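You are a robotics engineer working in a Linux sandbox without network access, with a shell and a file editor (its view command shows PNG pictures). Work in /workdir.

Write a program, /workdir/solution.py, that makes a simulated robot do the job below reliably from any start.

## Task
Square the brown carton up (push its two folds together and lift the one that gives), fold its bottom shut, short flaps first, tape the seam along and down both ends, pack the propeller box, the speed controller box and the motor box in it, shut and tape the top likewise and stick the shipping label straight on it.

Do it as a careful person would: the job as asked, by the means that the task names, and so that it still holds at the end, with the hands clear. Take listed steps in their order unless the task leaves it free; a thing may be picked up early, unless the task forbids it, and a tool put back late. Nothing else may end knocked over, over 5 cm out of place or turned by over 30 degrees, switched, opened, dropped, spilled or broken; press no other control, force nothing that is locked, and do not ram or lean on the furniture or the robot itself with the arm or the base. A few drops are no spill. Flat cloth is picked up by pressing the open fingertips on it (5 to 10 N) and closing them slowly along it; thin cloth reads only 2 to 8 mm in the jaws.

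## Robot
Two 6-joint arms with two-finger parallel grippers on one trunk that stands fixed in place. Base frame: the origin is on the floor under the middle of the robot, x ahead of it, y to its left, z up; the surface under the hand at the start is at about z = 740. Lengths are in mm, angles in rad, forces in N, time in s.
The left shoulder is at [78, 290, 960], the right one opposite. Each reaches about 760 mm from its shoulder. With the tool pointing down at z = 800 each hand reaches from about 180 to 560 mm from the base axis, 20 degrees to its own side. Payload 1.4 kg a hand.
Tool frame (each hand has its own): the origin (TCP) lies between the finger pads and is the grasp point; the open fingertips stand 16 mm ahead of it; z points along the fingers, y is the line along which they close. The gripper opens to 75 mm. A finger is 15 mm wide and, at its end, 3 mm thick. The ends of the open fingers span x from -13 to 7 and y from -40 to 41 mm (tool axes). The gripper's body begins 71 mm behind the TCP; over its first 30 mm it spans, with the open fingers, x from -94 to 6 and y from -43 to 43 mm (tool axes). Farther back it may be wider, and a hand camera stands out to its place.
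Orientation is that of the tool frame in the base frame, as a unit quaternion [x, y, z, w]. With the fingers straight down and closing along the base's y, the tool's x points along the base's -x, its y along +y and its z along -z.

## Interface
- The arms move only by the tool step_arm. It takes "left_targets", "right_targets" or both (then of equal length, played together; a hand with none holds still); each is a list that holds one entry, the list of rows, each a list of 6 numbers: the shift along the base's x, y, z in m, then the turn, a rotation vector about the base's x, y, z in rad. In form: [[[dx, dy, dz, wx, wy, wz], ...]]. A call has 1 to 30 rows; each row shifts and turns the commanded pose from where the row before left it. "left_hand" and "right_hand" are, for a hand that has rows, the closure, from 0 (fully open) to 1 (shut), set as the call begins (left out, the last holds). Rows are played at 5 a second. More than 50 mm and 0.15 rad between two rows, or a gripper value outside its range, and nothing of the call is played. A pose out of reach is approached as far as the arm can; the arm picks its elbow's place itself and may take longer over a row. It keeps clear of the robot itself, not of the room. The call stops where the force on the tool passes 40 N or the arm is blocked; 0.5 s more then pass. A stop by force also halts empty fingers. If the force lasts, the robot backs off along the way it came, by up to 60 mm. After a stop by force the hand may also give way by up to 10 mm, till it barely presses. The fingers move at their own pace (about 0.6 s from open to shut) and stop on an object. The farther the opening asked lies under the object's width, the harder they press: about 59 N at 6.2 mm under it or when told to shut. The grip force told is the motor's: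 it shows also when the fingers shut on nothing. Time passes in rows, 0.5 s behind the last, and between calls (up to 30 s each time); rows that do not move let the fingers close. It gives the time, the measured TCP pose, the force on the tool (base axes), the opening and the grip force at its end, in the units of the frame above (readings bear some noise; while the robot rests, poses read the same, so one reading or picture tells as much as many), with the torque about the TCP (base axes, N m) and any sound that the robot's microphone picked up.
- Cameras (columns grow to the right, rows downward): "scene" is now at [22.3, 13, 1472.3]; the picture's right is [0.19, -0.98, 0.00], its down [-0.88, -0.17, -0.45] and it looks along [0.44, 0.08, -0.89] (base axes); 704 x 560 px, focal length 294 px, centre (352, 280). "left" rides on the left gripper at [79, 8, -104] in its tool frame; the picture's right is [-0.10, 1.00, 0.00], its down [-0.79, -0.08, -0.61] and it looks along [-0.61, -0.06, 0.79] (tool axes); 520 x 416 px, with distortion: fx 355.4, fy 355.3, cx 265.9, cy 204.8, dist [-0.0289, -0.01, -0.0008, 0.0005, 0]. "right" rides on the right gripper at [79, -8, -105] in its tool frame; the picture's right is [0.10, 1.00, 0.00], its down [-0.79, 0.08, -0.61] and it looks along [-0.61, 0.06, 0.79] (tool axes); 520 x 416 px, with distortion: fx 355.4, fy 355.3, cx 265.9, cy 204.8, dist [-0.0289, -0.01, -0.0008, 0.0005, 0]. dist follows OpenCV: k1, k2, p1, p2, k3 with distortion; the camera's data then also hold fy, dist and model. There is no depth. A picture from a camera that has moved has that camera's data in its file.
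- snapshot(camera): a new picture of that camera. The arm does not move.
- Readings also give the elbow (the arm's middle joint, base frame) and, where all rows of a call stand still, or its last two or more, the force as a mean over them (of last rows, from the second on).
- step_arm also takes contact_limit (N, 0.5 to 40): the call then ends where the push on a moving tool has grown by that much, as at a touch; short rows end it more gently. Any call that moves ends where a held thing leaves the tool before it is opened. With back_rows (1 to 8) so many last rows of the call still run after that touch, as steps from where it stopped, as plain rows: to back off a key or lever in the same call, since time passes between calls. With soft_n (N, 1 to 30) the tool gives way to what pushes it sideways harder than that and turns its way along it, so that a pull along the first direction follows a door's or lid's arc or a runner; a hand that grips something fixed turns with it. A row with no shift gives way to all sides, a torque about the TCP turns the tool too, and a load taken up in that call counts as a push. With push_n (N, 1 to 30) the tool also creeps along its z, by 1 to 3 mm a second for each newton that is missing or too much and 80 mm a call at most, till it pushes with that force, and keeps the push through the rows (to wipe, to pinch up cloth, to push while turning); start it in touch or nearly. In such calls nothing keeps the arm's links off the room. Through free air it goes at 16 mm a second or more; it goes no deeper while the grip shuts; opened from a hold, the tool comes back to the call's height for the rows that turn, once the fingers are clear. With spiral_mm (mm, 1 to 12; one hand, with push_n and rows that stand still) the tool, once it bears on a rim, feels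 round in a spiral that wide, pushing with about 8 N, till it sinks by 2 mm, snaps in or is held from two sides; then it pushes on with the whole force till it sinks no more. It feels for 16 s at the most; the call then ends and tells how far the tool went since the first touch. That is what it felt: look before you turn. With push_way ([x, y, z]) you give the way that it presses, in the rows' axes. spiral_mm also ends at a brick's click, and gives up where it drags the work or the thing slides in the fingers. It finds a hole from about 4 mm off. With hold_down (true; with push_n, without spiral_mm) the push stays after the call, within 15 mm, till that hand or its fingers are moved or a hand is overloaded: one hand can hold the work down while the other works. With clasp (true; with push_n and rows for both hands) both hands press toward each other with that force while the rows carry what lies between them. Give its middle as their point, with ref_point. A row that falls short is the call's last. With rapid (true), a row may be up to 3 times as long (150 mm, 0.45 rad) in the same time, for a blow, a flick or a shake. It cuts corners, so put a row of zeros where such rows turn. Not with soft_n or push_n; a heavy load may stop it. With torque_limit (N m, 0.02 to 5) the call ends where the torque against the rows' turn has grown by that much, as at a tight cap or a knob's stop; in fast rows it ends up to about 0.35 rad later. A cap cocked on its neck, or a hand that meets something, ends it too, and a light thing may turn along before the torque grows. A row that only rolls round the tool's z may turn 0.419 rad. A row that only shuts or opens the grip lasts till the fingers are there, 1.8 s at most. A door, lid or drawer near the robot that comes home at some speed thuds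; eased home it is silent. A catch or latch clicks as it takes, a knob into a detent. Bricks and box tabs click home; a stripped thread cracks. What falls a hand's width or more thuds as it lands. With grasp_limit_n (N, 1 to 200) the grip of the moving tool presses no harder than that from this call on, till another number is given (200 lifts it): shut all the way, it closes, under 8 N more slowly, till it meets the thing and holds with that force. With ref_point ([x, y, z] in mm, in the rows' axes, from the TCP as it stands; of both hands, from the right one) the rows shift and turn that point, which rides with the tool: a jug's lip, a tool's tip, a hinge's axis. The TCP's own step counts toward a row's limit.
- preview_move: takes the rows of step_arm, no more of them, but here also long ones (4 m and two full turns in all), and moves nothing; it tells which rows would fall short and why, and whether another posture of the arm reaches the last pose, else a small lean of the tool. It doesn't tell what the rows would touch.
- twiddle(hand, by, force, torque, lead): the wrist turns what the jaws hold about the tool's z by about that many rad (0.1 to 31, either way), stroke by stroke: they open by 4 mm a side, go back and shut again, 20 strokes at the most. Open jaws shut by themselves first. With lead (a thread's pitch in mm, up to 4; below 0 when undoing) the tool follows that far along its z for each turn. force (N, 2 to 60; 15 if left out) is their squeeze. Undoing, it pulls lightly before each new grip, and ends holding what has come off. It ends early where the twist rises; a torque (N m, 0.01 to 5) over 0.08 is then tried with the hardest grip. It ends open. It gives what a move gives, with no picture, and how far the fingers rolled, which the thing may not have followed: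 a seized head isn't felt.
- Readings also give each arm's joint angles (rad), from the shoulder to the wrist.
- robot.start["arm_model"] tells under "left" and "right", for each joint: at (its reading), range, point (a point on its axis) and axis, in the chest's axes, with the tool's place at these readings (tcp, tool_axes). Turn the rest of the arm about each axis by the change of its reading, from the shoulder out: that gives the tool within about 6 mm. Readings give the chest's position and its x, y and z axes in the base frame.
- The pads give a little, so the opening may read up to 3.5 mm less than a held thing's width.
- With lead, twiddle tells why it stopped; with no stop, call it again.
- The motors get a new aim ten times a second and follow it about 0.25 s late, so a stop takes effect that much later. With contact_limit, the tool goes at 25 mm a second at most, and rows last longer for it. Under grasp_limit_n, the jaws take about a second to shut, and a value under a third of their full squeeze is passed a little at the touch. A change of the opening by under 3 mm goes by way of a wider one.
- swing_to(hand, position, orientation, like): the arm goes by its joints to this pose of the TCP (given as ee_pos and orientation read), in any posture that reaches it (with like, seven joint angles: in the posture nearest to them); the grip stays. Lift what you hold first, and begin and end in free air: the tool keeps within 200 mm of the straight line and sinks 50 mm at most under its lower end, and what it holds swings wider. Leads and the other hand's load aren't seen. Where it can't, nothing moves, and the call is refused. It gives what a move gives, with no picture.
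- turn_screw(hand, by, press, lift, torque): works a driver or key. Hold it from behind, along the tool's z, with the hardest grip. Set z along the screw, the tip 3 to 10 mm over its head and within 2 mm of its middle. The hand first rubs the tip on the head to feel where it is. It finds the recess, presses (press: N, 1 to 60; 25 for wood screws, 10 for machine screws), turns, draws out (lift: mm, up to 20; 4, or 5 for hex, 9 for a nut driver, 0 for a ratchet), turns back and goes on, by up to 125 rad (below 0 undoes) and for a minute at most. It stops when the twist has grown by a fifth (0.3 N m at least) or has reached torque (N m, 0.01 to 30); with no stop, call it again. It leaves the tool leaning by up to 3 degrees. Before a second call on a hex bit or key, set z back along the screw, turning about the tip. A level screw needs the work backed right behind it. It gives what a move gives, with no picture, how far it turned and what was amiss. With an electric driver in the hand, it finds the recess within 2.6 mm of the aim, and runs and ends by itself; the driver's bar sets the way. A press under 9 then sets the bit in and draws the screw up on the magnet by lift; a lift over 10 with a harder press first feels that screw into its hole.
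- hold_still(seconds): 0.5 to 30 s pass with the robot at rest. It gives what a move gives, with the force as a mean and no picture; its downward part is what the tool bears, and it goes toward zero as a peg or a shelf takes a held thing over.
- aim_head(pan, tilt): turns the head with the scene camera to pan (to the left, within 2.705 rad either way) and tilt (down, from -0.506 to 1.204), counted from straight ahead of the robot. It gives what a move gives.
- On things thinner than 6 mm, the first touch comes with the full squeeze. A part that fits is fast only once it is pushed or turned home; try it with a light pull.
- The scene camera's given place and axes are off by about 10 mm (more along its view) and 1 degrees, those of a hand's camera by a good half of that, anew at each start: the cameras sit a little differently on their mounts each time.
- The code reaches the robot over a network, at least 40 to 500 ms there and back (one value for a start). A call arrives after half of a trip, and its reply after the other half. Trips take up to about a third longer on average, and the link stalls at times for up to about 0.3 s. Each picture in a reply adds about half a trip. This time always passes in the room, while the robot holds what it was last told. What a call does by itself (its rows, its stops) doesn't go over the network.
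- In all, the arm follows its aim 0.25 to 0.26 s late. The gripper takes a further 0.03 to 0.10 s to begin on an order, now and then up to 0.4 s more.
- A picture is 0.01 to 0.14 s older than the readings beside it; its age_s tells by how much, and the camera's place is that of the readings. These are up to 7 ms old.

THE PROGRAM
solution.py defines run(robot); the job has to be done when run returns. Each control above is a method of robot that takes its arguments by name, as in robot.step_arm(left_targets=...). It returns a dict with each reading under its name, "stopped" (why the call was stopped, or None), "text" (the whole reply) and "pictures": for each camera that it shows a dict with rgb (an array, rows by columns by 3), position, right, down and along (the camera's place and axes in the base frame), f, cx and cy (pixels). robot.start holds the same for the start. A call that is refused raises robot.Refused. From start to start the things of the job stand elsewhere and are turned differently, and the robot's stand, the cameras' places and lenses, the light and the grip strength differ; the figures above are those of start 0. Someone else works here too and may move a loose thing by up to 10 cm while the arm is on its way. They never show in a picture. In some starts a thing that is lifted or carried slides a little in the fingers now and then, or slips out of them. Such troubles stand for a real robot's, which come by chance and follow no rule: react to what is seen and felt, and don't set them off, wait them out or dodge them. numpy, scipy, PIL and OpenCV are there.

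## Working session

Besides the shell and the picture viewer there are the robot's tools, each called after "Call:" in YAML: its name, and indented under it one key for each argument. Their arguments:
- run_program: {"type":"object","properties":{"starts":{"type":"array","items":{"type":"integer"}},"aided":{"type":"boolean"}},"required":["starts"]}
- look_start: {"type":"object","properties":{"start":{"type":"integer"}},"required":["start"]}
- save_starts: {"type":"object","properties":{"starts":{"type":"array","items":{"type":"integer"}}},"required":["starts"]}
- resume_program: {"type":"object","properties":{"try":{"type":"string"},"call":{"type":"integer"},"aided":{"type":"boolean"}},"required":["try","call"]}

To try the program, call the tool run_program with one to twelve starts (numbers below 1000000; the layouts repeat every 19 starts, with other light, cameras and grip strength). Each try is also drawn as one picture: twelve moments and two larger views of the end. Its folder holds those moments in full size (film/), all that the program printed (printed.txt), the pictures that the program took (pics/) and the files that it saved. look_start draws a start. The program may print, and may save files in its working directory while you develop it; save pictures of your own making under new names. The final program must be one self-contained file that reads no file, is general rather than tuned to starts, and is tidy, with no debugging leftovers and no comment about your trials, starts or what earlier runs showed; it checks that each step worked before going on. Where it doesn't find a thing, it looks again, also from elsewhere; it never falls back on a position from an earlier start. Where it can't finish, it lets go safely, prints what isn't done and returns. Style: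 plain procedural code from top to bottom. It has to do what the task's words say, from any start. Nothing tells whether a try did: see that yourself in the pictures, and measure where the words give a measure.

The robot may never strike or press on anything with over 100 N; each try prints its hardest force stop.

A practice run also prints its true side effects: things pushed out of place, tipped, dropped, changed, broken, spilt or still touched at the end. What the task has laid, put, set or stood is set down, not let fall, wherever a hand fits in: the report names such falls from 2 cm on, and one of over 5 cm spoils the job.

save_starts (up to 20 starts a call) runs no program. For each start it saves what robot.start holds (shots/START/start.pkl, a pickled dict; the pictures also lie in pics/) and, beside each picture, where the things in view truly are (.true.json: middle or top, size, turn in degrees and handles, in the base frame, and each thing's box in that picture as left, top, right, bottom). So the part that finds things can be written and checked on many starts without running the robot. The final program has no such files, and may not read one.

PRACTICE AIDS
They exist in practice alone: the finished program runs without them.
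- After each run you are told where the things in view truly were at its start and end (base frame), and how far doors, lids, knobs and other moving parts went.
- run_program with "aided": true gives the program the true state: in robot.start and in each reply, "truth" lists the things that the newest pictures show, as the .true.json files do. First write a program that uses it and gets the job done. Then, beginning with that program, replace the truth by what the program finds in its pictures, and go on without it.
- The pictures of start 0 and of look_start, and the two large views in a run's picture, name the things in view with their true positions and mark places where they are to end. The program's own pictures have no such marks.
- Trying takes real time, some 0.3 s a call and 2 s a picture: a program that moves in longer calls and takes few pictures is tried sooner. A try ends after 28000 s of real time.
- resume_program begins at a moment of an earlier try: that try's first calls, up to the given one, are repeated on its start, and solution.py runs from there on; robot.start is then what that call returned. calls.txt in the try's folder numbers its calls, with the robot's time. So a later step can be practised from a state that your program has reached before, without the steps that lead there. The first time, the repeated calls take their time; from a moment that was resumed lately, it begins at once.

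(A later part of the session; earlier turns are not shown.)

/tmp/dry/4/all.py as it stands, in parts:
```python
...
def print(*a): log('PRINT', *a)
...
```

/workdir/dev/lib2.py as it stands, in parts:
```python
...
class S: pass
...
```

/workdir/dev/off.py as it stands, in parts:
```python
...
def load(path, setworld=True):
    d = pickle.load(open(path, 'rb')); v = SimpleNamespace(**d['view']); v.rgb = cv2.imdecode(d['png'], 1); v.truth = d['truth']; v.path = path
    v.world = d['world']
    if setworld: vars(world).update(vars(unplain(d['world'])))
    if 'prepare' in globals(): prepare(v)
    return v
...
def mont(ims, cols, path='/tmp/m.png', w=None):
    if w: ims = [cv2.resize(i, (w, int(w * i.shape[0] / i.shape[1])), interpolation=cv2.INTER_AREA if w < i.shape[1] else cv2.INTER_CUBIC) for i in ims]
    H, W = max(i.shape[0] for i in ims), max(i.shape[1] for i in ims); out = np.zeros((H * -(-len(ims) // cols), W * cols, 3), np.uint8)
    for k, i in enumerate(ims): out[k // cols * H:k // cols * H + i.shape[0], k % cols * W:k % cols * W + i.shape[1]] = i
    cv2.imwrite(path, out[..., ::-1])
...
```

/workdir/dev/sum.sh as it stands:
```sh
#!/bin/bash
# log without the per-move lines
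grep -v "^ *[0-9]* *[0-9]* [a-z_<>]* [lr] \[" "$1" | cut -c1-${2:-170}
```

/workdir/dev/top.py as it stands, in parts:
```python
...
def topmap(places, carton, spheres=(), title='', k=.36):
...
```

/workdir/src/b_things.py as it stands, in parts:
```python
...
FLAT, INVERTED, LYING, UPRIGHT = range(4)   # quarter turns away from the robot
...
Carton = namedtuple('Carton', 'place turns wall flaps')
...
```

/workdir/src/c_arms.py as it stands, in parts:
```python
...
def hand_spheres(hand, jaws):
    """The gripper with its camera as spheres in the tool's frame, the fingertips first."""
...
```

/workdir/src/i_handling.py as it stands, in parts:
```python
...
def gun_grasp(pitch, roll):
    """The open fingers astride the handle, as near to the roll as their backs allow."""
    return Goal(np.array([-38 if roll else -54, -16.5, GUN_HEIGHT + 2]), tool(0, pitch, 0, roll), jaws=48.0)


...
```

```bash
cd /workdir && sed -n 160,200p dev/lib2.py | cut -c1-220; cat dev/shape.py | head -30 | cut -c1-200; cat > /tmp/t.py <<'E'
exec(open('/workdir/dev/off.py').read())
for roll in (0,180):
  for pitch in (0,15,30,45):
    g=gun_grasp(pitch,roll); S=hand_spheres('right',48); P=g.p+S[:,:3]@g.R.T
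    d=np.hypot(P[:,0]-39,P[:,1]-9)-55; dz=P[:,2]-793
    gap=np.hypot(np.maximum(d,0),np.maximum(dz,0))-S[:,3]
    print(roll,pitch,gap.min().round(1),gap.argmin(), 'low',(P[:,2]-S[:,3]).min())
E
python3 /tmp/t.py
```

```text
def aimcam(h,target,look,dist):
    a=np.array([-0.61,0.06*SIDE[h],0.79]); best=(-9,); look=np.array(look)/np.linalg.norm(look)
    for r in np.arange(0,360,10)*DEG:
        R=frame(look,x=[.01,.02,1])@Rz(r)@frame(a,x=[1,0,0]).T; p=np.array(target,float)-dist*look-R@CAMP[h]
        m=min(ik(h,p,R)[1],.35)-.02*np.abs(ik(h,p,R)[0]-S.qd[h]).sum()
        if m>best[0]: best=(m,p+R@S.ref[h],R)
    return best[1:]
ROLLER=np.array([143,-50,0.]); HANDLE=np.array([-38,-16.5,0.])
def gunpose():
    t=S.truth['red tape gun']; return np.array(t['centre'],float),Rz(t['yaw']*DEG)
def upright(lam,yaw=0): return Rz(yaw*DEG)@Rx(-lam*DEG)@np.array([[0,0,-1],[0,-1,0],[-1,0,0.]]).T
def others():
    log('    O:',[ {k:v for k,v in t.items() if k not in('box','foot_top_z')} for n,t in S.truth.items() if 'tape' in n and 'gun' not in n])
def park_gun():
    R=Rz(10*DEG)@DOWN
    jgo(right=([340,-466,860],R),right_hand=.3)
    go(right=([340,-466,785],),step=12); grip('right',1)
    go(right=[([340,-466,805],),([290,-640,805],Rz(40*DEG)@DOWN),([290,-640,783],)],step=20); grip('right',.3)
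    go(right=([290,-640,880],),still=3); snap('right'); 
def take_gun(kap=10,mass=.35):
    c,G0=gunpose(); R=G0@Ry(-kap*DEG)@Rz(np.pi)@DOWN; p=c+G0@HANDLE; ref('right',ZERO)
    jgo(right=(p+[0,0,110],R),right_hand=.4)
    go(right=(p+[0,0,2],),step=12,still=3); snap('right','grasp0'); grip('right',1); snap('right','grasp1'); c,G0=gunpose()
    p,R=where('right'); S.Rg=G0.T@R; ref('right',R.T@(c+G0@ROLLER-p)); S.load['right']=(mass,R.T@(c+G0@[20,0,0]-p))
    log('gun in hand',S.ref['right'],rv(S.Rg@(Ry(-kap*DEG)@Rz(np.pi)@DOWN).T)/DEG)
    go(right=(S.goal['right'][0]+[0,0,110],),step=20,still=3)
def guncheck():
    t=S.truth.get('red tape gun'); p,R=where('right'); Gm=R@S.Rg.T
    if t: log('    gun true-est',np.array(t['centre'])-(p-Gm@ROLLER))
def RL(a): return Rx(-a*DEG)@DOWN
def RR(a): return Rx(a*DEG)@DOWN
def lean(yaw,pitch,roll=0): return Rz(yaw*DEG)@Ry(-pitch*DEG)@Rz(roll*DEG)@DOWN
def T(n): return S.truth.get('brown carton '+n if n else 'brown carton')
def look(n=None,*keys):
    snap('scene',n); tr(*(keys or ('wall','carton$')))
def down(z=-1): return np.array([0,0,z*1.])
from scipy.optimize import least_squares
DRY=False
LYING=Rz(-90*DEG)
def believe(p=None,R=None,wall=None,flaps=None):
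    m=S.mem
def box8(x,y,z): return np.array([[a,b,c] for a in x for b in y for c in z],float)
def tube(a,b,r,n=8):
    a,b=np.array(a,float),np.array(b,float); d=(b-a)/np.linalg.norm(b-a); u=np.cross(d,[.1,.2,1] if abs(d[2])<.9 else [1,0,0]); u/=np.linalg.norm(u)
    t=np.arange(n)*2*np.pi/n; c=r*(np.cos(t)[:,None]*u+np.sin(t)[:,None]*np.cross(d,u)); return np.vstack([a+c,b+c])
def hand_parts(h,w):
    """convex parts of the hand in the tool frame"""
    P={}; cy=-8*SIDE[h]
    for s in (1,-1):
        o=w/2
        P['tip%+d'%s]=np.vstack([box8((-8,7),(s*o,s*(o+3)),(16,)),box8((-20,7),(s*o,s*(o+10)),(-15,))])
        P['fin%+d'%s]=np.vstack([box8((-20,7),(s*o,s*(o+10)),(-15,)),box8((-55,7),(s*o,s*(o+25)),(-50,))])
        P['root%+d'%s]=np.vstack([box8((-55,7),(s*o,s*(o+25)),(-50,)),box8((-94,7),(s*o,s*(o+25)),(-66,))])
    P['rail']=box8((-94,6),(-43,43),(-66,-95))
    P['motor']=tube((-44,0,-95),(-44,0,-195),30)
    P['cam']=np.array([79,cy,-104])+box8((-11,11),(-11,11),(-24,0))@Ry(-37.5*DEG).T
    P['stalk']=tube((-15,cy,-126),(75,cy,-126),6,4)
    return P
def arm_parts(h,q,w):
    p,R,pts,ax=chain(h,q); P={k:p+v@R.T for k,v in hand_parts(h,w).items()}; a=-ax[4]*SIDE[h]
    P['wrist']=tube(pts[4]+30*a,pts[4]+85*a,33); P['j4']=tube(pts[3]-35*ax[3],pts[3]+35*ax[3],33)
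    P['fore']=tube(pts[2],pts[3],32); P['upper']=tube(pts[1],pts[2],42)
    return P
def cloud(V,gap=9):
    n=len(V); out=[V]
    if n==16 and np.allclose(V[8:]-V[:8],V[8]-V[0]): E=[(i,i+8) for i in range(8)]+[(i,j) for k in (0,8) for i in range(k,k+8) for j in range(k,i) if (i-j)in(1,4,7)]
    else: E=[(i,j) for i in range(n) for j in range(i)]
    for i,j in E:
        m=int(np.linalg.norm(V[i]-V[j])/gap)
        if m: out.append(V[i]+(V[j]-V[i])*((np.arange(m)+1)/(m+1))[:,None])
    return np.unique(np.vstack(out).round(0),axis=0)
0 0 11.8 4 low 754.0
0 15 19.6 4 low 754.4701512596606
0 30 25.6 0 low 755.5897459621556
0 45 23.6 0 low 757.2824855787278
180 0 15.5 1 low 754.0
180 15 12.9 1 low 754.2113322145581
180 30 10.4 1 low 755.0897459621556
180 45 8.3 1 low 750.2928932188134
```

Call:
run_program:
  starts: [8,10,11,13,15,16,17]
  aided: true

```text
start 8: the program ran to its end; ended at 737 s after 337 calls; force stops 0; side effects: none; picture: runs/044_start8/film.png
truly, at the start (base frame, mm): brown carton middle [356.0, -70.0, 742.0], turned -62.0 degrees; propeller box middle [415.0, 168.0, 754.0], turned -102.0 degrees; brown carton inside top [319.0, -90.0, 813.0], turned -62.0 degrees; speed controller box middle [304.0, 232.0, 753.0], turned -63.0 degrees; motor box middle [303.0, 137.0, 761.0], turned -79.0 degrees; shipping label middle [542.0, 168.0, 815.0], turned -112.0 degrees; brown carton left bottom flap middle [269.0, -77.0, 748.0], turned to 0.0 degrees (shut 90.0, open 0.0); brown carton front bottom flap middle [282.0, -110.0, 742.0], turned to 0.0 degrees (shut 90.0, open 0.0); brown carton left wall middle [339.0, -39.0, 748.0], turned to 2.0 degrees (shut 90.0, open 0.0); brown carton left top flap middle [409.0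, -2.0, 748.0], turned to 0.0 degrees (shut 90.0, open 0.0); label feeder middle [572.0, 156.0, 777.0], turned -112.0 degrees; brown carton back bottom flap middle [348.0, -233.0, 751.0], turned to 0.0 degrees (shut 90.0, open 0.0); brown carton front top flap middle [430.0, -31.0, 742.0], turned to 0.0 degrees (shut 90.0, open 0.0); brown carton back wall middle [422.0, -194.0, 751.0], turned to 178.0 degrees (shut 90.0, open 0.0); brown carton back top flap middle [496.0, -154.0, 751.0], turned to 0.0 degrees (shut 90.0, open 0.0)
truly, at the end (base frame, mm): brown carton middle [252.0, 52.0, 859.0], turned -114.0 degrees; propeller box middle [427.0, 182.0, 754.0], turned -106.0 degrees; brown carton inside top [318.0, 23.0, 901.0], turned -114.0 degrees; speed controller box middle [304.0, 232.0, 753.0], turned -63.0 degrees; motor box middle [567.0, -19.0, 761.0], turned 179.0 degrees; shipping label middle [542.0, 168.0, 815.0], turned -112.0 degrees; brown carton left bottom flap middle [345.0, 87.0, 912.0], turned to 75.1 degrees (shut 90.0, open 0.0); brown carton front bottom flap middle [253.0, 52.0, 943.0], turned to 1.1 degrees (shut 90.0, open 0.0); brown carton back bottom flap middle [382.0, -12.0, 943.0], turned to -0.8 degrees (shut 90.0, open 0.0); brown carton front top flap middle [253.0, 52.0, 775.0], turned to 0.6 degrees (shut 90.0, open 0.0); brown carton back wall middle [381.0, -12.0, 859.0], turned to 92.6 degrees (shut 90.0, open 0.0); red tape gun middle [416.0, -694.0, 769.0], turned 10.0 degrees; label feeder middle [572.0, 156.0, 777.0], turned -112.0 degrees; brown carton right bottom flap middle [289.0, -47.0, 914.0], turned to 72.8 degrees (shut 90.0, open 0.0); brown carton right wall middle [274.0, -78.0, 859.0], turned to 87.4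 degrees (shut 90.0, open 0.0); brown carton back top flap middle [379.0, -11.0, 775.0], turned to 4.7 degrees (shut 90.0, open 0.0)
truly, parts that move: brown carton left bottom flap turns from 90 (shut) to 0 (open) degrees: 0 at the start, 0 to 142.8 on the way, 75.1 at the end; brown carton front bottom flap turns from 90 (shut) to 0 (open) degrees: 0 at the start, -2.1 to 14.5 on the way, 1.1 at the end; brown carton left wall turns from 90 (shut) to 0 (open) degrees: 2 at the start, 2 to 135 on the way, 87.6 at the end; brown carton left top flap turns from 90 (shut) to 0 (open) degrees: 0 at the start, 0 to 0 on the way, 0 at the end; brown carton back bottom flap turns from 90 (shut) to 0 (open) degrees: 0 at the start, -2.2 to 0 on the way, -0.8 at the end; brown carton front top flap turns from 90 (shut) to 0 (open) degrees: 0 at the start, -2.8 to 1.5 on the way, 0.6 at the end; brown carton back wall turns from 90 (shut) to 0 (open) degrees: 178 at the start, 45 to 178 on the way, 92.6 at the end; brown carton back top flap turns from 90 (shut) to 0 (open) degrees: 0 at the start, 0 to 12.8 on the way, 4.7 at the end

start 10: the program ran to its end; ended at 442 s after 237 calls; force stops 0; side effects: none; picture: runs/044_start10/film.png
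truly, at the start (base frame, mm): brown carton middle [347.0, -216.0, 742.0], turned -97.0 degrees; propeller box middle [369.0, 12.0, 754.0], turned -87.0 degrees; brown carton inside top [305.0, -210.0, 813.0], turned -97.0 degrees; speed controller box middle [240.0, 165.0, 753.0], turned 73.0 degrees; motor box middle [291.0, 59.0, 761.0], turned 96.0 degrees; shipping label middle [466.0, 9.0, 815.0], turned -77.0 degrees; brown carton left wall middle [351.0, -181.0, 748.0], turned to 2.0 degrees (shut 90.0, open 0.0); brown carton front bottom flap middle [263.0, -205.0, 742.0], turned to 0.0 degrees (shut 90.0, open 0.0); brown carton left bottom flap middle [272.0, -171.0, 748.0], turned to 0.0 degrees (shut 90.0, open 0.0); brown carton back wall middle [329.0, -355.0, 751.0], turned to 178.0 degrees (shut 90.0, open 0.0); brown carton back bottom flap middle [245.0, -344.0, 751.0], turned to 0.0 degrees (shut 90.0, open 0.0); brown carton left top flap middle [430.0, -191.0, 748.0], turned to 0.0 degrees (shut 90.0, open 0.0); brown carton front top flap middle [430.0, -227.0, 742.0], turned to 0.0 degrees (shut 90.0, open 0.0); brown carton back top flap middle [412.0, -365.0, 751.0], turned to 0.0 degrees (shut 90.0, open 0.0); label feeder middle [498.0, 16.0, 777.0], turned -77.0 degrees; red tape gun middle [450.0, -567.0, 769.0], turned 3.0 degrees
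truly, at the end (base frame, mm): brown carton middle [347.0, -216.0, 742.0], turned -97.0 degrees; propeller box middle [369.0, 12.0, 754.0], turned -87.0 degrees; brown carton inside top [305.0, -210.0, 813.0], turned -97.0 degrees; speed controller box middle [250.0, 162.0, 753.0], turned 62.0 degrees; motor box middle [349.0, 160.0, 761.0], turned 90.0 degrees; shipping label middle [466.0, 9.0, 815.0], turned -77.0 degrees; brown carton back wall middle [329.0, -355.0, 751.0], turned to 178.0 degrees (shut 90.0, open 0.0); brown carton back bottom flap middle [245.0, -344.0, 751.0], turned to 0.0 degrees (shut 90.0, open 0.0); brown carton back top flap middle [412.0, -365.0, 751.0], turned to 0.0 degrees (shut 90.0, open 0.0); brown carton front bottom flap middle [263.0, -205.0, 742.0], turned to 0.0 degrees (shut 90.0, open 0.0); brown carton front top flap middle [430.0, -227.0, 742.0], turned to 0.0 degrees (shut 90.0, open 0.0); brown carton left wall middle [351.0, -181.0, 748.0], turned to 2.0 degrees (shut 90.0, open 0.0); brown carton left bottom flap middle [272.0, -171.0, 748.0], turned to 0.0 degrees (shut 90.0, open 0.0); red tape gun middle [344.0, -716.0, 769.0], turned 20.0 degrees; brown carton left top flap middle [430.0, -191.0, 748.0], turned to 0.0 degrees (shut 90.0, open 0.0); label feeder middle [498.0, 16.0, 777.0], turned -77.0 degrees
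truly, parts that move: brown carton left wall turns from 90 (shut) to 0 (open) degrees: 2 at the start, 2 to 2 on the way, 2 at the end; brown carton front bottom flap turns from 90 (shut) to 0 (open) degrees: 0 at the start, 0 to 0 on the way, 0 at the end; brown carton left bottom flap turns from 90 (shut) to 0 (open) degrees: 0 at the start, 0 to 0 on the way, 0 at the end; brown carton back wall turns from 90 (shut) to 0 (open) degrees: 178 at the start, 178 to 178 on the way, 178 at the end; brown carton back bottom flap turns from 90 (shut) to 0 (open) degrees: 0 at the start, 0 to 0 on the way, 0 at the end; brown carton left top flap turns from 90 (shut) to 0 (open) degrees: 0 at the start, 0 to 0 on the way, 0 at the end; brown carton front top flap turns from 90 (shut) to 0 (open) degrees: 0 at the start, 0 to 0 on the way, 0 at the end; brown carton back top flap turns from 90 (shut) to 0 (open) degrees: 0 at the start, 0 to 0 on the way, 0 at the end

start 11: the program ran to its end; ended at 689 s after 315 calls; force stops 0; side effects: none; picture: runs/044_start11/film.png
truly, at the start (base frame, mm): brown carton middle [482.0, -124.0, 742.0], turned -86.0 degrees; propeller box middle [499.0, 305.0, 754.0], turned 0.0 degrees; brown carton inside top [440.0, -127.0, 813.0], turned -86.0 degrees; speed controller box middle [380.0, 321.0, 753.0], turned 89.0 degrees; motor box middle [390.0, 92.0, 761.0], turned -101.0 degrees; shipping label middle [498.0, 134.0, 815.0], turned -81.0 degrees; brown carton left bottom flap middle [400.0, -95.0, 748.0], turned to 0.0 degrees (shut 90.0, open 0.0); brown carton front bottom flap middle [399.0, -131.0, 742.0], turned to 0.0 degrees (shut 90.0, open 0.0); brown carton back bottom flap middle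 [409.0, -270.0, 751.0], turned to 0.0 degrees (shut 90.0, open 0.0); brown carton left wall middle [480.0, -89.0, 748.0], turned to 2.0 degrees (shut 90.0, open 0.0); brown carton back wall middle [493.0, -264.0, 751.0], turned to 178.0 degrees (shut 90.0, open 0.0); label feeder middle [530.0, 139.0, 777.0], turned -81.0 degrees; brown carton left top flap middle [559.0, -83.0, 748.0], turned to 0.0 degrees (shut 90.0, open 0.0); brown carton front top flap middle [566.0, -118.0, 742.0], turned to 0.0 degrees (shut 90.0, open 0.0); brown carton back top flap middle [576.0, -257.0, 751.0], turned to 0.0 degrees (shut 90.0, open 0.0)
truly, at the end (base frame, mm): brown carton middle [309.0, -73.0, 742.0], turned -36.0 degrees; propeller box middle [499.0, 305.0, 754.0], turned 0.0 degrees; speed controller box middle [380.0, 321.0, 753.0], turned 89.0 degrees; motor box middle [400.0, 198.0, 761.0], turned -91.0 degrees; shipping label middle [498.0, 134.0, 815.0], turned -81.0 degrees; brown carton back bottom flap middle [275.0, -152.0, 883.0], turned to 1.5 degrees (shut 90.0, open 0.0); brown carton left top flap middle [276.0, 48.0, 813.0], turned to 1.3 degrees (shut 90.0, open 0.0); label feeder middle [530.0, 139.0, 777.0], turned -81.0 degrees; brown carton back top flap middle [372.0, -15.0, 884.0], turned to 0.1 degrees (shut 90.0, open 0.0); brown carton back wall middle [323.0, -83.0, 884.0], turned to 97.3 degrees (shut 90.0, open 0.0); red tape gun middle [511.0, -644.0, 769.0], turned 21.0 degrees; brown carton front bottom flap middle [260.0, -141.0, 742.0], turned to 1.2 degrees (shut 90.0, open 0.0); brown carton left wall middle [229.0, -16.0, 813.0], turned to 82.7 degrees (shut 90.0, open 0.0); brown carton left bottom flap middle [183.0, -82.0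, 813.0], turned to 1.0 degrees (shut 90.0, open 0.0); brown carton front top flap middle [358.0, -5.0, 742.0], turned to 1.1 degrees (shut 90.0, open 0.0)
truly, parts that move: brown carton left bottom flap turns from 90 (shut) to 0 (open) degrees: 0 at the start, 0 to 1 on the way, 1 at the end; brown carton front bottom flap turns from 90 (shut) to 0 (open) degrees: 0 at the start, 0 to 1.2 on the way, 1.2 at the end; brown carton back bottom flap turns from 90 (shut) to 0 (open) degrees: 0 at the start, 0 to 1.5 on the way, 1.5 at the end; brown carton left wall turns from 90 (shut) to 0 (open) degrees: 2 at the start, 2 to 135 on the way, 82.7 at the end; brown carton back wall turns from 90 (shut) to 0 (open) degrees: 178 at the start, 45 to 178 on the way, 97.3 at the end; brown carton left top flap turns from 90 (shut) to 0 (open) degrees: 0 at the start, 0 to 3 on the way, 1.3 at the end; brown carton front top flap turns from 90 (shut) to 0 (open) degrees: 0 at the start, 0 to 2.8 on the way, 1.1 at the end; brown carton back top flap turns from 90 (shut) to 0 (open) degrees: 0 at the start, 0 to 0.1 on the way, 0.1 at the end

start 13: the program ran to its end; ended at 41 s after 24 calls; force stops 0; side effects: none; picture: runs/044_start13/film.png
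truly, at the start (base frame, mm): brown carton middle [365.0, -180.0, 742.0], turned -90.0 degrees; propeller box middle [278.0, 204.0, 754.0], turned -5.0 degrees; brown carton inside top [323.0, -180.0, 813.0], turned -90.0 degrees; speed controller box middle [349.0, 105.0, 753.0], turned 49.0 degrees; motor box middle [240.0, -21.0, 761.0], turned 166.0 degrees; shipping label middle [468.0, 50.0, 815.0], turned -90.0 degrees; brown carton left wall middle [365.0, -145.0, 748.0], turned to 2.0 degrees (shut 90.0, open 0.0); brown carton left bottom flap middle [285.0, -145.0, 748.0], turned to 0.0 degrees (shut 90.0, open 0.0); brown carton front bottom flap middle [281.0, -180.0, 742.0], turned to 0.0 degrees (shut 90.0, open 0.0); brown carton back wall middle [365.0, -320.0, 751.0], turned to 178.0 degrees (shut 90.0, open 0.0); brown carton back bottom flap middle [281.0, -320.0, 751.0], turned to 0.0 degrees (shut 90.0, open 0.0); brown carton left top flap middle [445.0, -145.0, 748.0], turned to 0.0 degrees (shut 90.0, open 0.0); brown carton front top flap middle [449.0, -180.0, 742.0], turned to 0.0 degrees (shut 90.0, open 0.0); brown carton back top flap middle [449.0, -320.0, 751.0], turned to 0.0 degrees (shut 90.0, open 0.0); label feeder middle [501.0, 50.0, 777.0], turned -90.0 degrees; carton leaflet middle [699.0, -250.0, 873.0], turned -90.0 degrees
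truly, at the end (base frame, mm): brown carton middle [365.0, -180.0, 742.0], turned -90.0 degrees; propeller box middle [278.0, 204.0, 754.0], turned -5.0 degrees; brown carton inside top [323.0, -180.0, 813.0], turned -90.0 degrees; speed controller box middle [349.0, 105.0, 753.0], turned 49.0 degrees; motor box middle [240.0, -21.0, 761.0], turned 166.0 degrees; shipping label middle [468.0, 50.0, 815.0], turned -90.0 degrees; brown carton left wall middle [365.0, -145.0, 748.0], turned to 2.0 degrees (shut 90.0, open 0.0); brown carton left bottom flap middle [285.0, -145.0, 748.0], turned to 0.0 degrees (shut 90.0, open 0.0); brown carton front bottom flap middle [281.0, -180.0, 742.0], turned to 0.0 degrees (shut 90.0, open 0.0); brown carton left top flap middle [445.0, -145.0, 748.0], turned to 0.0 degrees (shut 90.0, open 0.0); brown carton front top flap middle [449.0, -180.0, 742.0], turned to 0.0 degrees (shut 90.0, open 0.0); brown carton back wall middle [365.0, -320.0, 751.0], turned to 178.0 degrees (shut 90.0, open 0.0); brown carton back bottom flap middle [281.0, -320.0, 751.0], turned to 0.0 degrees (shut 90.0, open 0.0); brown carton back top flap middle [449.0, -320.0, 751.0], turned to 0.0 degrees (shut 90.0, open 0.0); label feeder middle [501.0, 50.0, 777.0], turned -90.0 degrees; carton leaflet middle [699.0, -250.0, 873.0], turned -90.0 degrees
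truly, parts that move: brown carton left wall turns from 90 (shut) to 0 (open) degrees: 2 at the start, 2 to 2 on the way, 2 at the end; brown carton left bottom flap turns from 90 (shut) to 0 (open) degrees: 0 at the start, 0 to 0 on the way, 0 at the end; brown carton front bottom flap turns from 90 (shut) to 0 (open) degrees: 0 at the start, 0 to 0 on the way, 0 at the end; brown carton back wall turns from 90 (shut) to 0 (open) degrees: 178 at the start, 178 to 178 on the way, 178 at the end; brown carton back bottom flap turns from 90 (shut) to 0 (open) degrees: 0 at the start, 0 to 0 on the way, 0 at the end; brown carton left top flap turns from 90 (shut) to 0 (open) degrees: 0 at the start, 0 to 0 on the way, 0 at the end; brown carton front top flap turns from 90 (shut) to 0 (open) degrees: 0 at the start, 0 to 0 on the way, 0 at the end; brown carton back top flap turns from 90 (shut) to 0 (open) degrees: 0 at the start, 0 to 0 on the way, 0 at the end
solution.py:857: RuntimeWarning: Mean of empty slice.
  chosen = [norm(q - q.mean(0), axis=1).argmin()]
  ret = um.true_divide(

start 15: the program ran to its end; ended at 515 s after 258 calls; force stops 0; side effects: none; picture: runs/044_start15/film.png
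truly, at the start (base frame, mm): brown carton middle [465.0, -180.0, 742.0], turned -90.0 degrees; propeller box middle [425.0, 171.0, 754.0], turned 116.0 degrees; brown carton inside top [423.0, -180.0, 813.0], turned -90.0 degrees; speed controller box middle [318.0, 147.0, 753.0], turned -105.0 degrees; motor box middle [326.0, -11.0, 761.0], turned 154.0 degrees; shipping label middle [568.0, 50.0, 815.0], turned -90.0 degrees; brown carton left bottom flap middle [385.0, -145.0, 748.0], turned to 0.0 degrees (shut 90.0, open 0.0); brown carton front bottom flap middle [381.0, -180.0, 742.0], turned to 0.0 degrees (shut 90.0, open 0.0); brown carton back bottom flap middle [381.0, -320.0, 751.0], turned to 0.0 degrees (shut 90.0, open 0.0); brown carton left wall middle [465.0, -145.0, 748.0], turned to 2.0 degrees (shut 90.0, open 0.0); brown carton back wall middle [465.0, -320.0, 751.0], turned to 178.0 degrees (shut 90.0, open 0.0); brown carton left top flap middle [545.0, -145.0, 748.0], turned to 0.0 degrees (shut 90.0, open 0.0); brown carton front top flap middle [549.0, -180.0, 742.0], turned to 0.0 degrees (shut 90.0, open 0.0); brown carton back top flap middle [549.0, -320.0, 751.0], turned to 0.0 degrees (shut 90.0, open 0.0); label feeder middle [601.0, 50.0, 777.0], turned -90.0 degrees; red tape gun middle [489.0, -541.0, 769.0], turned 10.0 degrees
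truly, at the end (base frame, mm): brown carton middle [390.0, -255.0, 859.0], turned -49.0 degrees; propeller box middle [425.0, 171.0, 754.0], turned 116.0 degrees; brown carton inside top [444.0, -208.0, 901.0], turned -49.0 degrees; speed controller box middle [318.0, 147.0, 753.0], turned -105.0 degrees; motor box middle [570.0, -388.0, 761.0], turned -30.0 degrees; shipping label middle [568.0, 50.0, 815.0], turned -90.0 degrees; brown carton front bottom flap middle [383.0, -261.0, 942.0], turned to -13.7 degrees (shut 90.0, open 0.0); brown carton right bottom flap middle [525.0, -309.0, 939.0], turned to -0.8 degrees (shut 90.0, open 0.0); brown carton right wall middle [525.0, -308.0, 859.0], turned to 71.4 degrees (shut 90.0, open 0.0); brown carton front top flap middle [389.0, -255.0, 775.0], turned to -0.2 degrees (shut 90.0, open 0.0); brown carton left bottom flap middle [389.0, -151.0, 938.0], turned to 9.3 degrees (shut 90.0, open 0.0); brown carton left wall middle [386.0, -146.0, 859.0], turned to 71.4 degrees (shut 90.0, open 0.0); brown carton back bottom flap middle [522.0, -199.0, 943.0], turned to -1.2 degrees (shut 90.0, open 0.0); brown carton right top flap middle [525.0, -309.0, 779.0], turned to -0.9 degrees (shut 90.0, open 0.0); brown carton back wall middle [522.0, -199.0, 859.0], turned to 108.6 degrees (shut 90.0, open 0.0); brown carton left top flap middle [386.0, -146.0, 779.0], turned to 0.0 degrees (shut 90.0, open 0.0)
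truly, parts that move: brown carton left bottom flap turns from 90 (shut) to 0 (open) degrees: 0 at the start, 0 to 23.6 on the way, 9.3 at the end; brown carton front bottom flap turns from 90 (shut) to 0 (open) degrees: 0 at the start, -30 to 0.1 on the way, -13.7 at the end; brown carton back bottom flap turns from 90 (shut) to 0 (open) degrees: 0 at the start, -6.8 to 0 on the way, -1.2 at the end; brown carton left wall turns from 90 (shut) to 0 (open) degrees: 2 at the start, 2 to 135 on the way, 71.4 at the end; brown carton back wall turns from 90 (shut) to 0 (open) degrees: 178 at the start, 45 to 178 on the way, 108.6 at the end; brown carton left top flap turns from 90 (shut) to 0 (open) degrees: 0 at the start, 0 to 0 on the way, 0 at the end; brown carton front top flap turns from 90 (shut) to 0 (open) degrees: 0 at the start, -7 to 2.3 on the way, -0.2 at the end; brown carton back top flap turns from 90 (shut) to 0 (open) degrees: 0 at the start, -1.5 to 0 on the way, -1.5 at the end

start 16: the program ran to its end; ended at 1477 s after 737 calls; force stops 0; side effects: none; picture: runs/044_start16/film.png
truly, at the start (base frame, mm): propeller box middle [390.0, 176.0, 754.0], turned -154.0 degrees; brown carton inside top [445.0, -202.0, 813.0], turned -109.0 degrees; speed controller box middle [346.0, -17.0, 753.0], turned 61.0 degrees; motor box middle [568.0, 182.0, 761.0], turned -75.0 degrees; shipping label middle [471.0, 33.0, 815.0], turned -92.0 degrees; brown carton back bottom flap middle [361.0, -320.0, 751.0], turned to 0.0 degrees (shut 90.0, open 0.0); brown carton front bottom flap middle [406.0, -188.0, 742.0], turned to 0.0 degrees (shut 90.0, open 0.0); brown carton left bottom flap middle [421.0, -156.0, 748.0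], turned to 0.0 degrees (shut 90.0, open 0.0); brown carton back wall middle [440.0, -348.0, 751.0], turned to 178.0 degrees (shut 90.0, open 0.0); brown carton left wall middle [497.0, -182.0, 748.0], turned to 2.0 degrees (shut 90.0, open 0.0); brown carton back top flap middle [519.0, -375.0, 751.0], turned to 0.0 degrees (shut 90.0, open 0.0); brown carton front top flap middle [565.0, -242.0, 742.0], turned to 0.0 degrees (shut 90.0, open 0.0); brown carton left top flap middle [572.0, -208.0, 748.0], turned to 0.0 degrees (shut 90.0, open 0.0); label feeder middle [504.0, 32.0, 777.0], turned -92.0 degrees; carton leaflet middle [742.0, -222.0, 873.0], turned -99.0 degrees
truly, at the end (base frame, mm): brown carton middle [423.0, -201.0, 742.0], turned -96.0 degrees; propeller box middle [390.0, 176.0, 754.0], turned -154.0 degrees; brown carton inside top [381.0, -197.0, 813.0], turned -96.0 degrees; speed controller box middle [339.0, 55.0, 753.0], turned 30.0 degrees; motor box middle [568.0, 182.0, 761.0], turned -75.0 degrees; shipping label middle [471.0, 33.0, 815.0], turned -92.0 degrees; brown carton back bottom flap middle [325.0, -332.0, 751.0], turned to 0.0 degrees (shut 90.0, open 0.0); brown carton back wall middle [408.0, -341.0, 751.0], turned to 178.0 degrees (shut 90.0, open 0.0); brown carton back top flap middle [492.0, -349.0, 751.0], turned to 0.0 degrees (shut 90.0, open 0.0); brown carton front bottom flap middle [340.0, -193.0, 742.0], turned to 0.1 degrees (shut 90.0, open 0.0); brown carton left bottom flap middle [347.0, -158.0, 748.0], turned to 0.0 degrees (shut 90.0, open 0.0); red tape gun middle [514.0, -641.0, 769.0], turned 20.0 degrees; brown carton left wall middle [427.0, -166.0, 748.0], turned to 2.0 degrees (shut 90.0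, open 0.0); brown carton front top flap middle [506.0, -210.0, 742.0], turned to 0.0 degrees (shut 90.0, open 0.0); label feeder middle [504.0, 32.0, 777.0], turned -92.0 degrees; brown carton left top flap middle [506.0, -175.0, 748.0], turned to 0.0 degrees (shut 90.0, open 0.0)
truly, parts that move: brown carton back bottom flap turns from 90 (shut) to 0 (open) degrees: 0 at the start, 0 to 0 on the way, 0 at the end; brown carton front bottom flap turns from 90 (shut) to 0 (open) degrees: 0 at the start, 0 to 0.1 on the way, 0.1 at the end; brown carton left bottom flap turns from 90 (shut) to 0 (open) degrees: 0 at the start, 0 to 0 on the way, 0 at the end; brown carton back wall turns from 90 (shut) to 0 (open) degrees: 178 at the start, 178 to 178 on the way, 178 at the end; brown carton left wall turns from 90 (shut) to 0 (open) degrees: 2 at the start, 2 to 2 on the way, 2 at the end; brown carton back top flap turns from 90 (shut) to 0 (open) degrees: 0 at the start, 0 to 0 on the way, 0 at the end; brown carton front top flap turns from 90 (shut) to 0 (open) degrees: 0 at the start, 0 to 0 on the way, 0 at the end; brown carton left top flap turns from 90 (shut) to 0 (open) degrees: 0 at the start, 0 to 0 on the way, 0 at the end

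start 17: the program ran to its end; ended at 712 s after 278 calls; force stops 0; side effects: none; picture: runs/044_start17/film.png
truly, at the start (base frame, mm): brown carton middle [437.0, -37.0, 742.0], turned -93.0 degrees; propeller box middle [465.0, 155.0, 754.0], turned -93.0 degrees; brown carton inside top [395.0, -35.0, 813.0], turned -93.0 degrees; speed controller box middle [339.0, 308.0, 753.0], turned 96.0 degrees; motor box middle [381.0, 136.0, 761.0], turned -17.0 degrees; shipping label middle [568.0, 150.0, 815.0], turned -90.0 degrees; brown carton back bottom flap middle [346.0, -172.0, 751.0], turned to 0.0 degrees (shut 90.0, open 0.0); brown carton front bottom flap middle [353.0, -33.0, 742.0], turned to 0.0 degrees (shut 90.0, open 0.0); brown carton left bottom flap middle [359.0, 2.0, 748.0], turned to 0.0 degrees (shut 90.0, open 0.0); brown carton back wall middle [430.0, -177.0, 751.0], turned to 178.0 degrees (shut 90.0, open 0.0); brown carton left wall middle [439.0, -2.0, 748.0], turned to 2.0 degrees (shut 90.0, open 0.0); brown carton back top flap middle [514.0, -181.0, 751.0], turned to 0.0 degrees (shut 90.0, open 0.0); brown carton front top flap middle [521.0, -41.0, 742.0], turned to 0.0 degrees (shut 90.0, open 0.0); brown carton left top flap middle [519.0, -6.0, 748.0], turned to 0.0 degrees (shut 90.0, open 0.0); label feeder middle [601.0, 150.0, 777.0], turned -90.0 degrees; red tape gun middle [489.0, -441.0, 769.0], turned 10.0 degrees
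truly, at the end (base frame, mm): brown carton middle [537.0, -176.0, 881.0], turned -45.0 degrees; propeller box middle [479.0, 224.0, 754.0], turned 90.0 degrees; brown carton inside top [580.0, -117.0, 920.0], turned -45.0 degrees; speed controller box middle [339.0, 308.0, 753.0], turned 96.0 degrees; motor box middle [340.0, -405.0, 761.0], turned -99.0 degrees; shipping label middle [568.0, 150.0, 815.0], turned -90.0 degrees; brown carton front bottom flap middle [523.0, -160.0, 962.0], turned to 0.5 degrees (shut 90.0, open 0.0); label feeder middle [601.0, 150.0, 777.0], turned -90.0 degrees; red tape gun middle [454.0, -699.0, 769.0], turned 9.0 degrees; brown carton front top flap middle [550.0, -192.0, 800.0], turned to -0.8 degrees (shut 90.0, open 0.0); brown carton left bottom flap middle [505.0, -41.0, 932.0], turned to 5.0 degrees (shut 90.0, open 0.0); brown carton right bottom flap middle [638.0, -173.0, 975.0], turned to 31.2 degrees (shut 90.0, open 0.0); brown carton left wall middle [516.0, -54.0, 854.0], turned to 87.2 degrees (shut 90.0, open 0.0); brown carton right wall middle [663.0, -200.0, 907.0], turned to 87.2 degrees (shut 90.0, open 0.0)
truly, parts that move: brown carton back bottom flap turns from 90 (shut) to 0 (open) degrees: 0 at the start, -22.7 to 0 on the way, -9.6 at the end; brown carton front bottom flap turns from 90 (shut) to 0 (open) degrees: 0 at the start, -4.7 to 3 on the way, 0.5 at the end; brown carton left bottom flap turns from 90 (shut) to 0 (open) degrees: 0 at the start, 0 to 21.4 on the way, 5 at the end; brown carton back wall turns from 90 (shut) to 0 (open) degrees: 178 at the start, 45 to 178 on the way, 92.8 at the end; brown carton left wall turns from 90 (shut) to 0 (open) degrees: 2 at the start, 2 to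 135 on the way, 87.2 at the end; brown carton back top flap turns from 90 (shut) to 0 (open) degrees: 0 at the start, 0 to 19.4 on the way, 6.8 at the end; brown carton front top flap turns from 90 (shut) to 0 (open) degrees: 0 at the start, -1.4 to 12.4 on the way, -0.8 at the end; brown carton left top flap turns from 90 (shut) to 0 (open) degrees: 0 at the start, -28.2 to 0 on the way, -9.8 at the end
```

```bash
cd /workdir; python3 dev/layouts.py 043 044; cat > dev/s2.sh <<'E'
#!/bin/bash
# short log: only steps, carries, seen/true, prints
dev/sum.sh $1 ${2:-130} | grep -v "FIND\|ease max\|relocate\|<< put_aside\|CHECKPOINT\|>> put_aside"
E
chmod +x dev/s2.sh; for s in 8 15; do echo == $s; dev/s2.sh runs/044_start$s/out.txt | sed 's/known.*err/err/; s/ q 0.*//' | head -75; done
```

```text
5 []
0 []
7 []
3 []
10 []
11 []
13 []
16 []
15 []
17 []
8 []
== 8
STEP 0 find the things cpu 0
STEP 1 square the carton up cpu 15
  72  >> arrange squaring
  72  >> carry 0 squaring
  73  >> pick motor box right
  81  >> put motor box right [ 570.  -15. -180.]
  90    SEEN T0 [ 389.9 -131.7   28.4] wall 2 flaps [0 0 0 0 0 0 1 0]
        TRUE T0 [ 388.9 -132.    28.2] wall 2 flaps [0 0 0 0 0 0 0 0] err [1.1 0.2 0.3]
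  91  >> pick tape gun right
 100  >> put tape gun right [ 425. -695.   10.]
 109    SEEN T0 [ 390.  -131.7   28.5] wall 2 flaps [1 0 0 0 0 1 1 0]
        TRUE T0 [ 388.9 -132.    28.2] wall 2 flaps [0 0 0 0 0 0 0 0] err [1.1 0.4 0.3]
 110  >> pick propeller box left
      !! stopped in row 8 (left hand): the held thing left the tool; the commanded pose is now the measured one
PRINT square the carton up: stopped in row 8 (left hand): the held thing left the tool; the commanded pose is now the measured one
 116  >> withdraw
 122    SEEN T0 [ 390.1 -131.6   28.6] wall 2 flaps [1 0 0 0 0 2 2 0]
        TRUE T0 [ 388.8 -132.1   28.2] wall 2 flaps [0 0 0 0 0 0 0 0] err [1.2 0.5 0.4]
 122  >> arrange squaring
 122  >> carry 0 squaring
 137    SEEN T0 [ 385.  -123.3   10.6] wall 2 flaps [ 2 -1  1  0  0  2  1  0]
        TRUE T0 [ 384.7 -123.2   10.4] wall 2 flaps [2 0 0 0 0 0 0 0] err [ 0.3 -0.1  0.2]
      << arrange [15, 0, 0]
 170    SEEN T0 [374.6 -71.3  10.3] wall 87 flaps [1 0 1 1 0 2 1 0]
        TRUE T0 [373.6 -71.1  10.3] wall 87 flaps [1 0 0 0 0 0 0 0] err [ 1.  -0.1  0. ]
STEP 2 stand it on its head cpu 38
 171  >> carry 1
 187    SEEN T1 [402.9 -40.4  11.7] wall 88 flaps [1 2 2 2 1 2 1 0]
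        TRUE T1 [401.1 -41.1  11.6] wall 87 flaps [0 1 0 1 2 0 1 0] err [1.9 0.7 0.1]
STEP 3 fold the short bottom flaps cpu 45
 188  >> arrange short_folding long_folding
      << arrange [4]
 198    SEEN T1 [405.5 -40.6  11.5] wall 88 flaps [ 0 81  1 81  0  2  1  1]
        TRUE T1 [403.9 -41.   11.4] wall 87 flaps [-1 73 -1 75  0  0  2  1] err [1.7 0.4 0. ]
STEP 4 fold the long bottom flaps cpu 47
 199  >> arrange <lambda>
      << arrange [('left', 74, 90), ('left', 62, 90), None]
 211    SEEN T1 [375.8 -15.9  -5.4] wall 88 flaps [ 1 81  1 82  0  2  1  1]
        TRUE T1 [373.5 -15.6  -5.5] wall 88 flaps [ 1 73 -1 75  0  1  3  1] err [ 2.3 -0.3  0.1]
PRINT fold the long bottom flaps: a long flap does not stay bent
 211  >> withdraw
 217    SEEN T1 [375.9 -16.   -5.4] wall 88 flaps [ 1 81  1 82  0  2  1  1]
        TRUE T1 [373.5 -15.6  -5.5] wall 88 flaps [ 1 73 -1 75  0  1  3  1] err [ 2.4 -0.3  0.1]
 217  >> arrange <lambda>
 217  >> carry 0 <lambda>
 229    SEEN T1 [382.1 -42.8  10.9] wall 88 flaps [ 1 81  1 82  0  1  1  1]
        TRUE T1 [379.3 -42.8  10.7] wall 88 flaps [ 1 73 -1 75  0  1  3  1] err [2.8 0.  0.3]
      << arrange [('left', 74, 90), ('left', 62, 90), None]
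 241    SEEN T1 [343.5  12.  -11.9] wall 88 flaps [ 1 79  0 82  0  2  3  1]
        TRUE T1 [341.6  13.  -12. ] wall 87 flaps [ 1 73 -1 75  1  2  4  1] err [ 1.9 -0.9  0.2]
PRINT fold the long bottom flaps: a long flap does not stay bent
 241  >> withdraw
 247    SEEN T1 [343.3  11.9 -11.9] wall 88 flaps [ 1 77  0 82  1  2  4  1]
        TRUE T1 [341.6  13.  -12. ] wall 87 flaps [ 1 73 -1 75  1  2  4  1] err [ 1.8 -1.1  0.2]
 247  >> arrange <lambda>
 247  >> carry 0 <lambda>
 260    SEEN T1 [377.1 -46.9  10.8] wall 88 flaps [ 1 78  0 82  0  2  4  1]
        TRUE T1 [374.9 -46.9  10.6] wall 87 flaps [ 1 73 -1 75  1  1  4  1] err [2.2 0.  0.2]
      << arrange [('left', 74, 90), ('left', 62, 90), None]
 272    SEEN T1 [334.   14.9 -10.2] wall 88 flaps [ 1 77  0 83  1  2  5  1]
        TRUE T1 [331.5  15.8 -10.2] wall 87 flaps [ 1 73 -1 75  1  2  4  1] err [ 2.4 -0.9 -0. ]
PRINT fold the long bottom flaps: a long flap does not stay bent
 272  >> withdraw
 278    SEEN T1 [334.2  14.8 -10.2] wall 88 flaps [ 0 76  1 83  1  2  5  0]
        TRUE T1 [331.5  15.8 -10.2] wall 87 flaps [ 1 73 -1 75  1  2  4  0] err [ 2.6 -1.   0. ]
 278  >> arrange <lambda>
 278  >> carry 0 <lambda>
 290    SEEN T1 [379.3 -44.3  11.1] wall 88 flaps [ 1 77  1 83  0  2  5  0]
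        TRUE T1 [377.  -44.5  10.9] wall 88 flaps [ 1 73 -1 75  0  1  4  0] err [2.3 0.2 0.2]
      << arrange [('left', 74, 90), ('left', 62, 90), None]
 302    SEEN T1 [314.   17.6 -19. ] wall 88 flaps [ 1 77  0 83  1  2  5  0]
        TRUE T1 [311.5  18.9 -19.2] wall 87 flaps [ 1 73 -1 75  1  2  4  0] err [ 2.5 -1.3  0.3]
PRINT fold the long bottom flaps: a long flap does not stay bent
 302  >> withdraw
 308    SEEN T1 [313.8  17.5 -18.9] wall 88 flaps [ 1 77  0 83  1  2  5  0]
== 15
STEP 0 find the things cpu 0
STEP 1 square the carton up cpu 17
  81  >> arrange squaring
  81  >> carry 0 squaring
  82  >> pick tape gun right
  90  >> put tape gun right [ 450. -695.   10.]
 100    SEEN T0 [ 467.2 -257.2   -1. ] wall 2 flaps [1 0 1 0 0 0 0 0]
        TRUE T0 [ 464.8 -250.     0.1] wall 2 flaps [0 0 0 0 0 0 0 0] err [ 2.4 -7.2 -1. ]
 115    SEEN T0 [ 467.  -255.8   -1. ] wall 2 flaps [ 2 -1  1  0  0  1  0  0]
        TRUE T0 [ 465.  -248.6   -0.1] wall 2 flaps [0 0 0 0 0 0 0 0] err [ 2.  -7.2 -0.9]
 115  >> carry 0 squaring
 127    SEEN T0 [ 443.8 -282.3    1.3] wall 2 flaps [ 3 -1  1  1  1  1  0  0]
        TRUE T0 [ 442.1 -276.     2.2] wall 2 flaps [0 0 0 0 0 0 0 0] err [ 1.8 -6.3 -0.9]
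      << arrange [28, -22, 0]
 158    SEEN T0 [ 448.1 -213.8    2.7] wall 88 flaps [2 1 0 1 1 0 0 1]
        TRUE T0 [ 444.6 -207.1    3.4] wall 87 flaps [0 0 0 0 1 0 0 1] err [ 3.5 -6.7 -0.7]
STEP 2 stand it on its head cpu 34
 159  >> carry 0
 172    SEEN T0 [ 483.6 -171.8    2.3] wall 86 flaps [2 2 0 1 1 0 1 2]
        TRUE T0 [ 480.2 -164.     2.9] wall 85 flaps [0 0 0 0 1 0 0 2] err [ 3.3 -7.7 -0.7]
 172  >> carry 0
 186    SEEN T0 [ 484.1 -169.9    1.9] wall 86 flaps [ 2  2 -1  1  1  0  2  1]
        TRUE T0 [ 480.4 -162.     2.5] wall 85 flaps [0 0 0 0 1 0 0 1] err [ 3.7 -8.  -0.6]
 186  >> carry 1
 187  >> pick motor box right
 195  >> put motor box right [ 570. -400.  -30.]
 205    SEEN T0 [ 484.2 -170.     1.9] wall 86 flaps [ 2  2 -1  0  1  0  2  1]
        TRUE T0 [ 480.4 -162.     2.5] wall 85 flaps [0 0 0 0 1 0 0 1] err [ 3.8 -8.1 -0.6]
 218    SEEN T1 [399.5 -93.   17.7] wall 70 flaps [2 3 2 2 2 0 2 1]
        TRUE T1 [393.6 -85.5  18.3] wall 71 flaps [0 1 0 1 2 0 2 0] err [ 5.9 -7.5 -0.5]
STEP 3 fold the short bottom flaps cpu 61
 219  >> arrange short_folding long_folding
      << arrange [4]
 229    SEEN T1 [ 460.6 -234.9   40.2] wall 71 flaps [3 3 1 3 0 0 1 0]
        TRUE T1 [ 455.6 -227.2   40.9] wall 71 flaps [-14  -1  -1   9   0  -1   1   0] err [ 5.  -7.7 -0.6]
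PRINT fold the short bottom flaps: the short flaps do not stay down
 229  >> withdraw
 235    SEEN T1 [ 460.8 -235.    40.1] wall 71 flaps [3 3 1 4 0 0 1 0]
        TRUE T1 [ 455.6 -227.2   40.9] wall 71 flaps [-14  -1  -1   9   0  -1   1   0] err [ 5.2 -7.9 -0.7]
 235  >> arrange short_folding long_folding
 235  >> carry 0 short_folding
PRINT fold the short bottom flaps: there is no place for the carton
 235  >> withdraw
 241    SEEN T1 [ 461.1 -235.2   40.1] wall 71 flaps [4 3 1 5 0 0 1 0]
        TRUE T1 [ 455.6 -227.2   40.9] wall 71 flaps [-14  -1  -1   9   0  -1   1   0] err [ 5.5 -8.1 -0.8]
 241  >> arrange short_folding long_folding
 241  >> carry 0 short_folding
PRINT fold the short bottom flaps: there is no place for the carton
 241  >> withdraw
 247    SEEN T1 [ 461.1 -235.2   40.1] wall 71 flaps [4 3 1 6 0 0 1 0]
        TRUE T1 [ 455.6 -227.2   40.9] wall 71 flaps [-14  -1  -1   9   0  -1   1   0] err [ 5.5 -8.  -0.8]
 247  >> arrange short_folding long_folding
 247  >> carry 0 short_folding
PRINT fold the short bottom flaps: there is no place for the carton
 247  >> withdraw
 253    SEEN T1 [ 460.9 -235.    40. ] wall 71 flaps [4 3 1 7 0 0 1 0]
        TRUE T1 [ 455.6 -227.2   40.9] wall 71 flaps [-14  -1  -1   9   0  -1   1   0] err [ 5.3 -7.9 -0.8]
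 253  >> arrange short_folding long_folding
 253  >> carry 0 short_folding
PRINT fold the short bottom flaps: there is no place for the carton
GAVE UP fold the short bottom flaps
 253  >> withdraw
END time 515 calls 258 cpu 77
```

```bash
cd /workdir && cat dev/top.py | cut -c1-200; cat > /tmp/t.py <<'E'
exec(open('/workdir/dev/off.py').read()); exec(open('/workdir/dev/top.py').read())
L=pickle.load(open('/workdir/dev/layouts.pkl','rb')); ims=[]
for s in sorted(L):
    pl,cp=L[s]; print(s,'carton',cp.round(0),'feeder',pl['label feeder'].round(0),'leaflet',pl['leaflet'].round(0),'gun',pl['tape gun'].round(0))
    ims.append(topmap(pl,Carton(cp,FLAT,2.0,np.zeros(8)),title=str(s),k=.28))
mont(ims,4)
E
python3 /tmp/t.py
```

```text
"""top-down maps; exec after off.py"""
import json
def layout(s):
    truth = {t['name']: t for f in sorted(glob.glob('/workdir/shots/%d/pics/*.true.json' % s)) for t in json.load(open(f))['things']}
    dev.truth = truth
    places = {n: true_place(n) for n in (*BOXES, 'tape gun', 'label feeder', 'leaflet')}
    c = true_carton(truth, Carton(np.array([400, -200, 0.]), FLAT, 2.0, np.zeros(8)))[0]
    return places, c
COL = {'propeller box': (255, 140, 0), 'speed controller box': (0, 170, 60), 'motor box': (40, 80, 255), 'tape gun': (230, 0, 0), 'label feeder': (90, 90, 120), 'leaflet': (170, 170, 170)}
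def topmap(places, carton, spheres=(), title='', k=.36):
    im = np.full((int(830 * k), int(1300 * k), 3), 255, np.uint8)
    def uv(P): P = np.asarray(P); return np.stack([(520 - P[..., 1]) * k, (900 - P[..., 0]) * k], -1)
    def poly(P, c, fill=True):
        h = cv2.convexHull((16 * uv(P)).astype(np.int32))
        cv2.fillConvexPoly(im, h, c, cv2.LINE_AA, 4) if fill else cv2.polylines(im, [h], True, c, 1, cv2.LINE_AA, 4)
    for x in range(200, 900, 100): cv2.line(im, (0, int((900 - x) * k)), (im.shape[1], int((900 - x) * k)), (225, 225, 225) if x != 400 else (170, 200, 255))
    for y in range(-700, 600, 100): cv2.line(im, (int((520 - y) * k), 0), (int((520 - y) * k), im.shape[0]), (225, 225, 225) if y else (170, 200, 255))
    poly(FIXTURES[0], (60, 60, 60))
    for n, p in places.items():
        if p is not None:
            for s in solids_of(n, p): poly(s, COL[n])
    if carton:
        for s in carton_slabs(carton): poly(s, (150, 110, 50), False)
    for S in spheres:
        for s in S: cv2.circle(im, tuple(int(v) for v in uv(s[:3])), int(s[3] * k), (0, 0, 0) if s[2] < 860 else (190, 190, 255), 1)
    cv2.putText(im, title, (3, 14), 0, .5, (0, 0, 0)); cv2.rectangle(im, (0, 0), (im.shape[1] - 1, im.shape[0] - 1), (0, 0, 0))
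    return im
0 carton [ 365. -150.   -0.] feeder [501. 150.   0.] leaflet [ 602. -150.    0.] gun [ 389. -441.   10.]
1 carton [ 492. -210.   -3.] feeder [583. 205.  -3.] leaflet [736. -69.   6.] gun [ 538. -473.  -13.]
2 carton [ 440. -221.   -0.] feeder [551. 100.   0.] leaflet [ 652. -200.    0.] gun [ 439. -491.   10.]
3 carton [ 390. -251.    0.] feeder [620.  76.   7.] leaflet [ 616. -240.    6.] gun [ 594. -562.    3.]
4 carton [ 346. -271.   26.] feeder [509.  48.  16.] leaflet [ 623. -282.    3.] gun [ 401. -543.   11.]
5 carton [ 444. -202.  -30.] feeder [586.  96.   6.] leaflet [ 683. -143.    1.] gun [ 413. -485.   13.]
6 carton [ 367. -180.   40.] feeder [413.  86.  22.] leaflet [577. -88.  -4.] gun [ 339. -524.   15.]
7 carton [ 365. -300.   -0.] feeder [501.   0.   0.] leaflet [ 602. -300.    0.] gun [ 389. -591.   10.]
8 carton [ 389. -132.   28.] feeder [572. 156. -22.] leaflet [ 656. -149.  -11.] gun [ 435. -454.   -7.]
9 carton [ 332. -268.  -25.] feeder [528.  56.  25.] leaflet [ 583. -330.   -2.] gun [ 382. -567.   28.]
10 carton [ 338. -285.   -7.] feeder [498.  16.  13.] leaflet [ 612. -178.    0.] gun [ 450. -567.    3.]
11 carton [ 487. -194.    4.] feeder [530. 139.   9.] leaflet [725. -61.  -4.] gun [ 553. -443.   -1.]
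12 carton [ 397. -257.   18.] feeder [467. 165. -17.] leaflet [ 661. -130.    7.] gun [ 445. -522.   10.]
13 carton [ 365. -250.   -0.] feeder [501.  50.   0.] leaflet [ 602. -250.    0.] gun [ 389. -541.   10.]
14 carton [ 453. -342.   16.] feeder [620.  46.   5.] leaflet [ 729. -318.   -6.] gun [ 484. -592.   23.]
15 carton [ 465. -250.   -0.] feeder [601.  50.   0.] leaflet [ 702. -250.    0.] gun [ 489. -541.   10.]
16 carton [ 463. -281.  -19.] feeder [504.  32.  -2.] leaflet [ 647. -207.   -9.] gun [ 525. -586.   19.]
17 carton [ 434. -107.   -3.] feeder [601. 150.   0.] leaflet [ 702. -150.    0.] gun [ 489. -441.   10.]
18 carton [ 450. -270.   -9.] feeder [511.  68.  16.] leaflet [ 661. -230.    2.] gun [ 399. -568.   16.]
```

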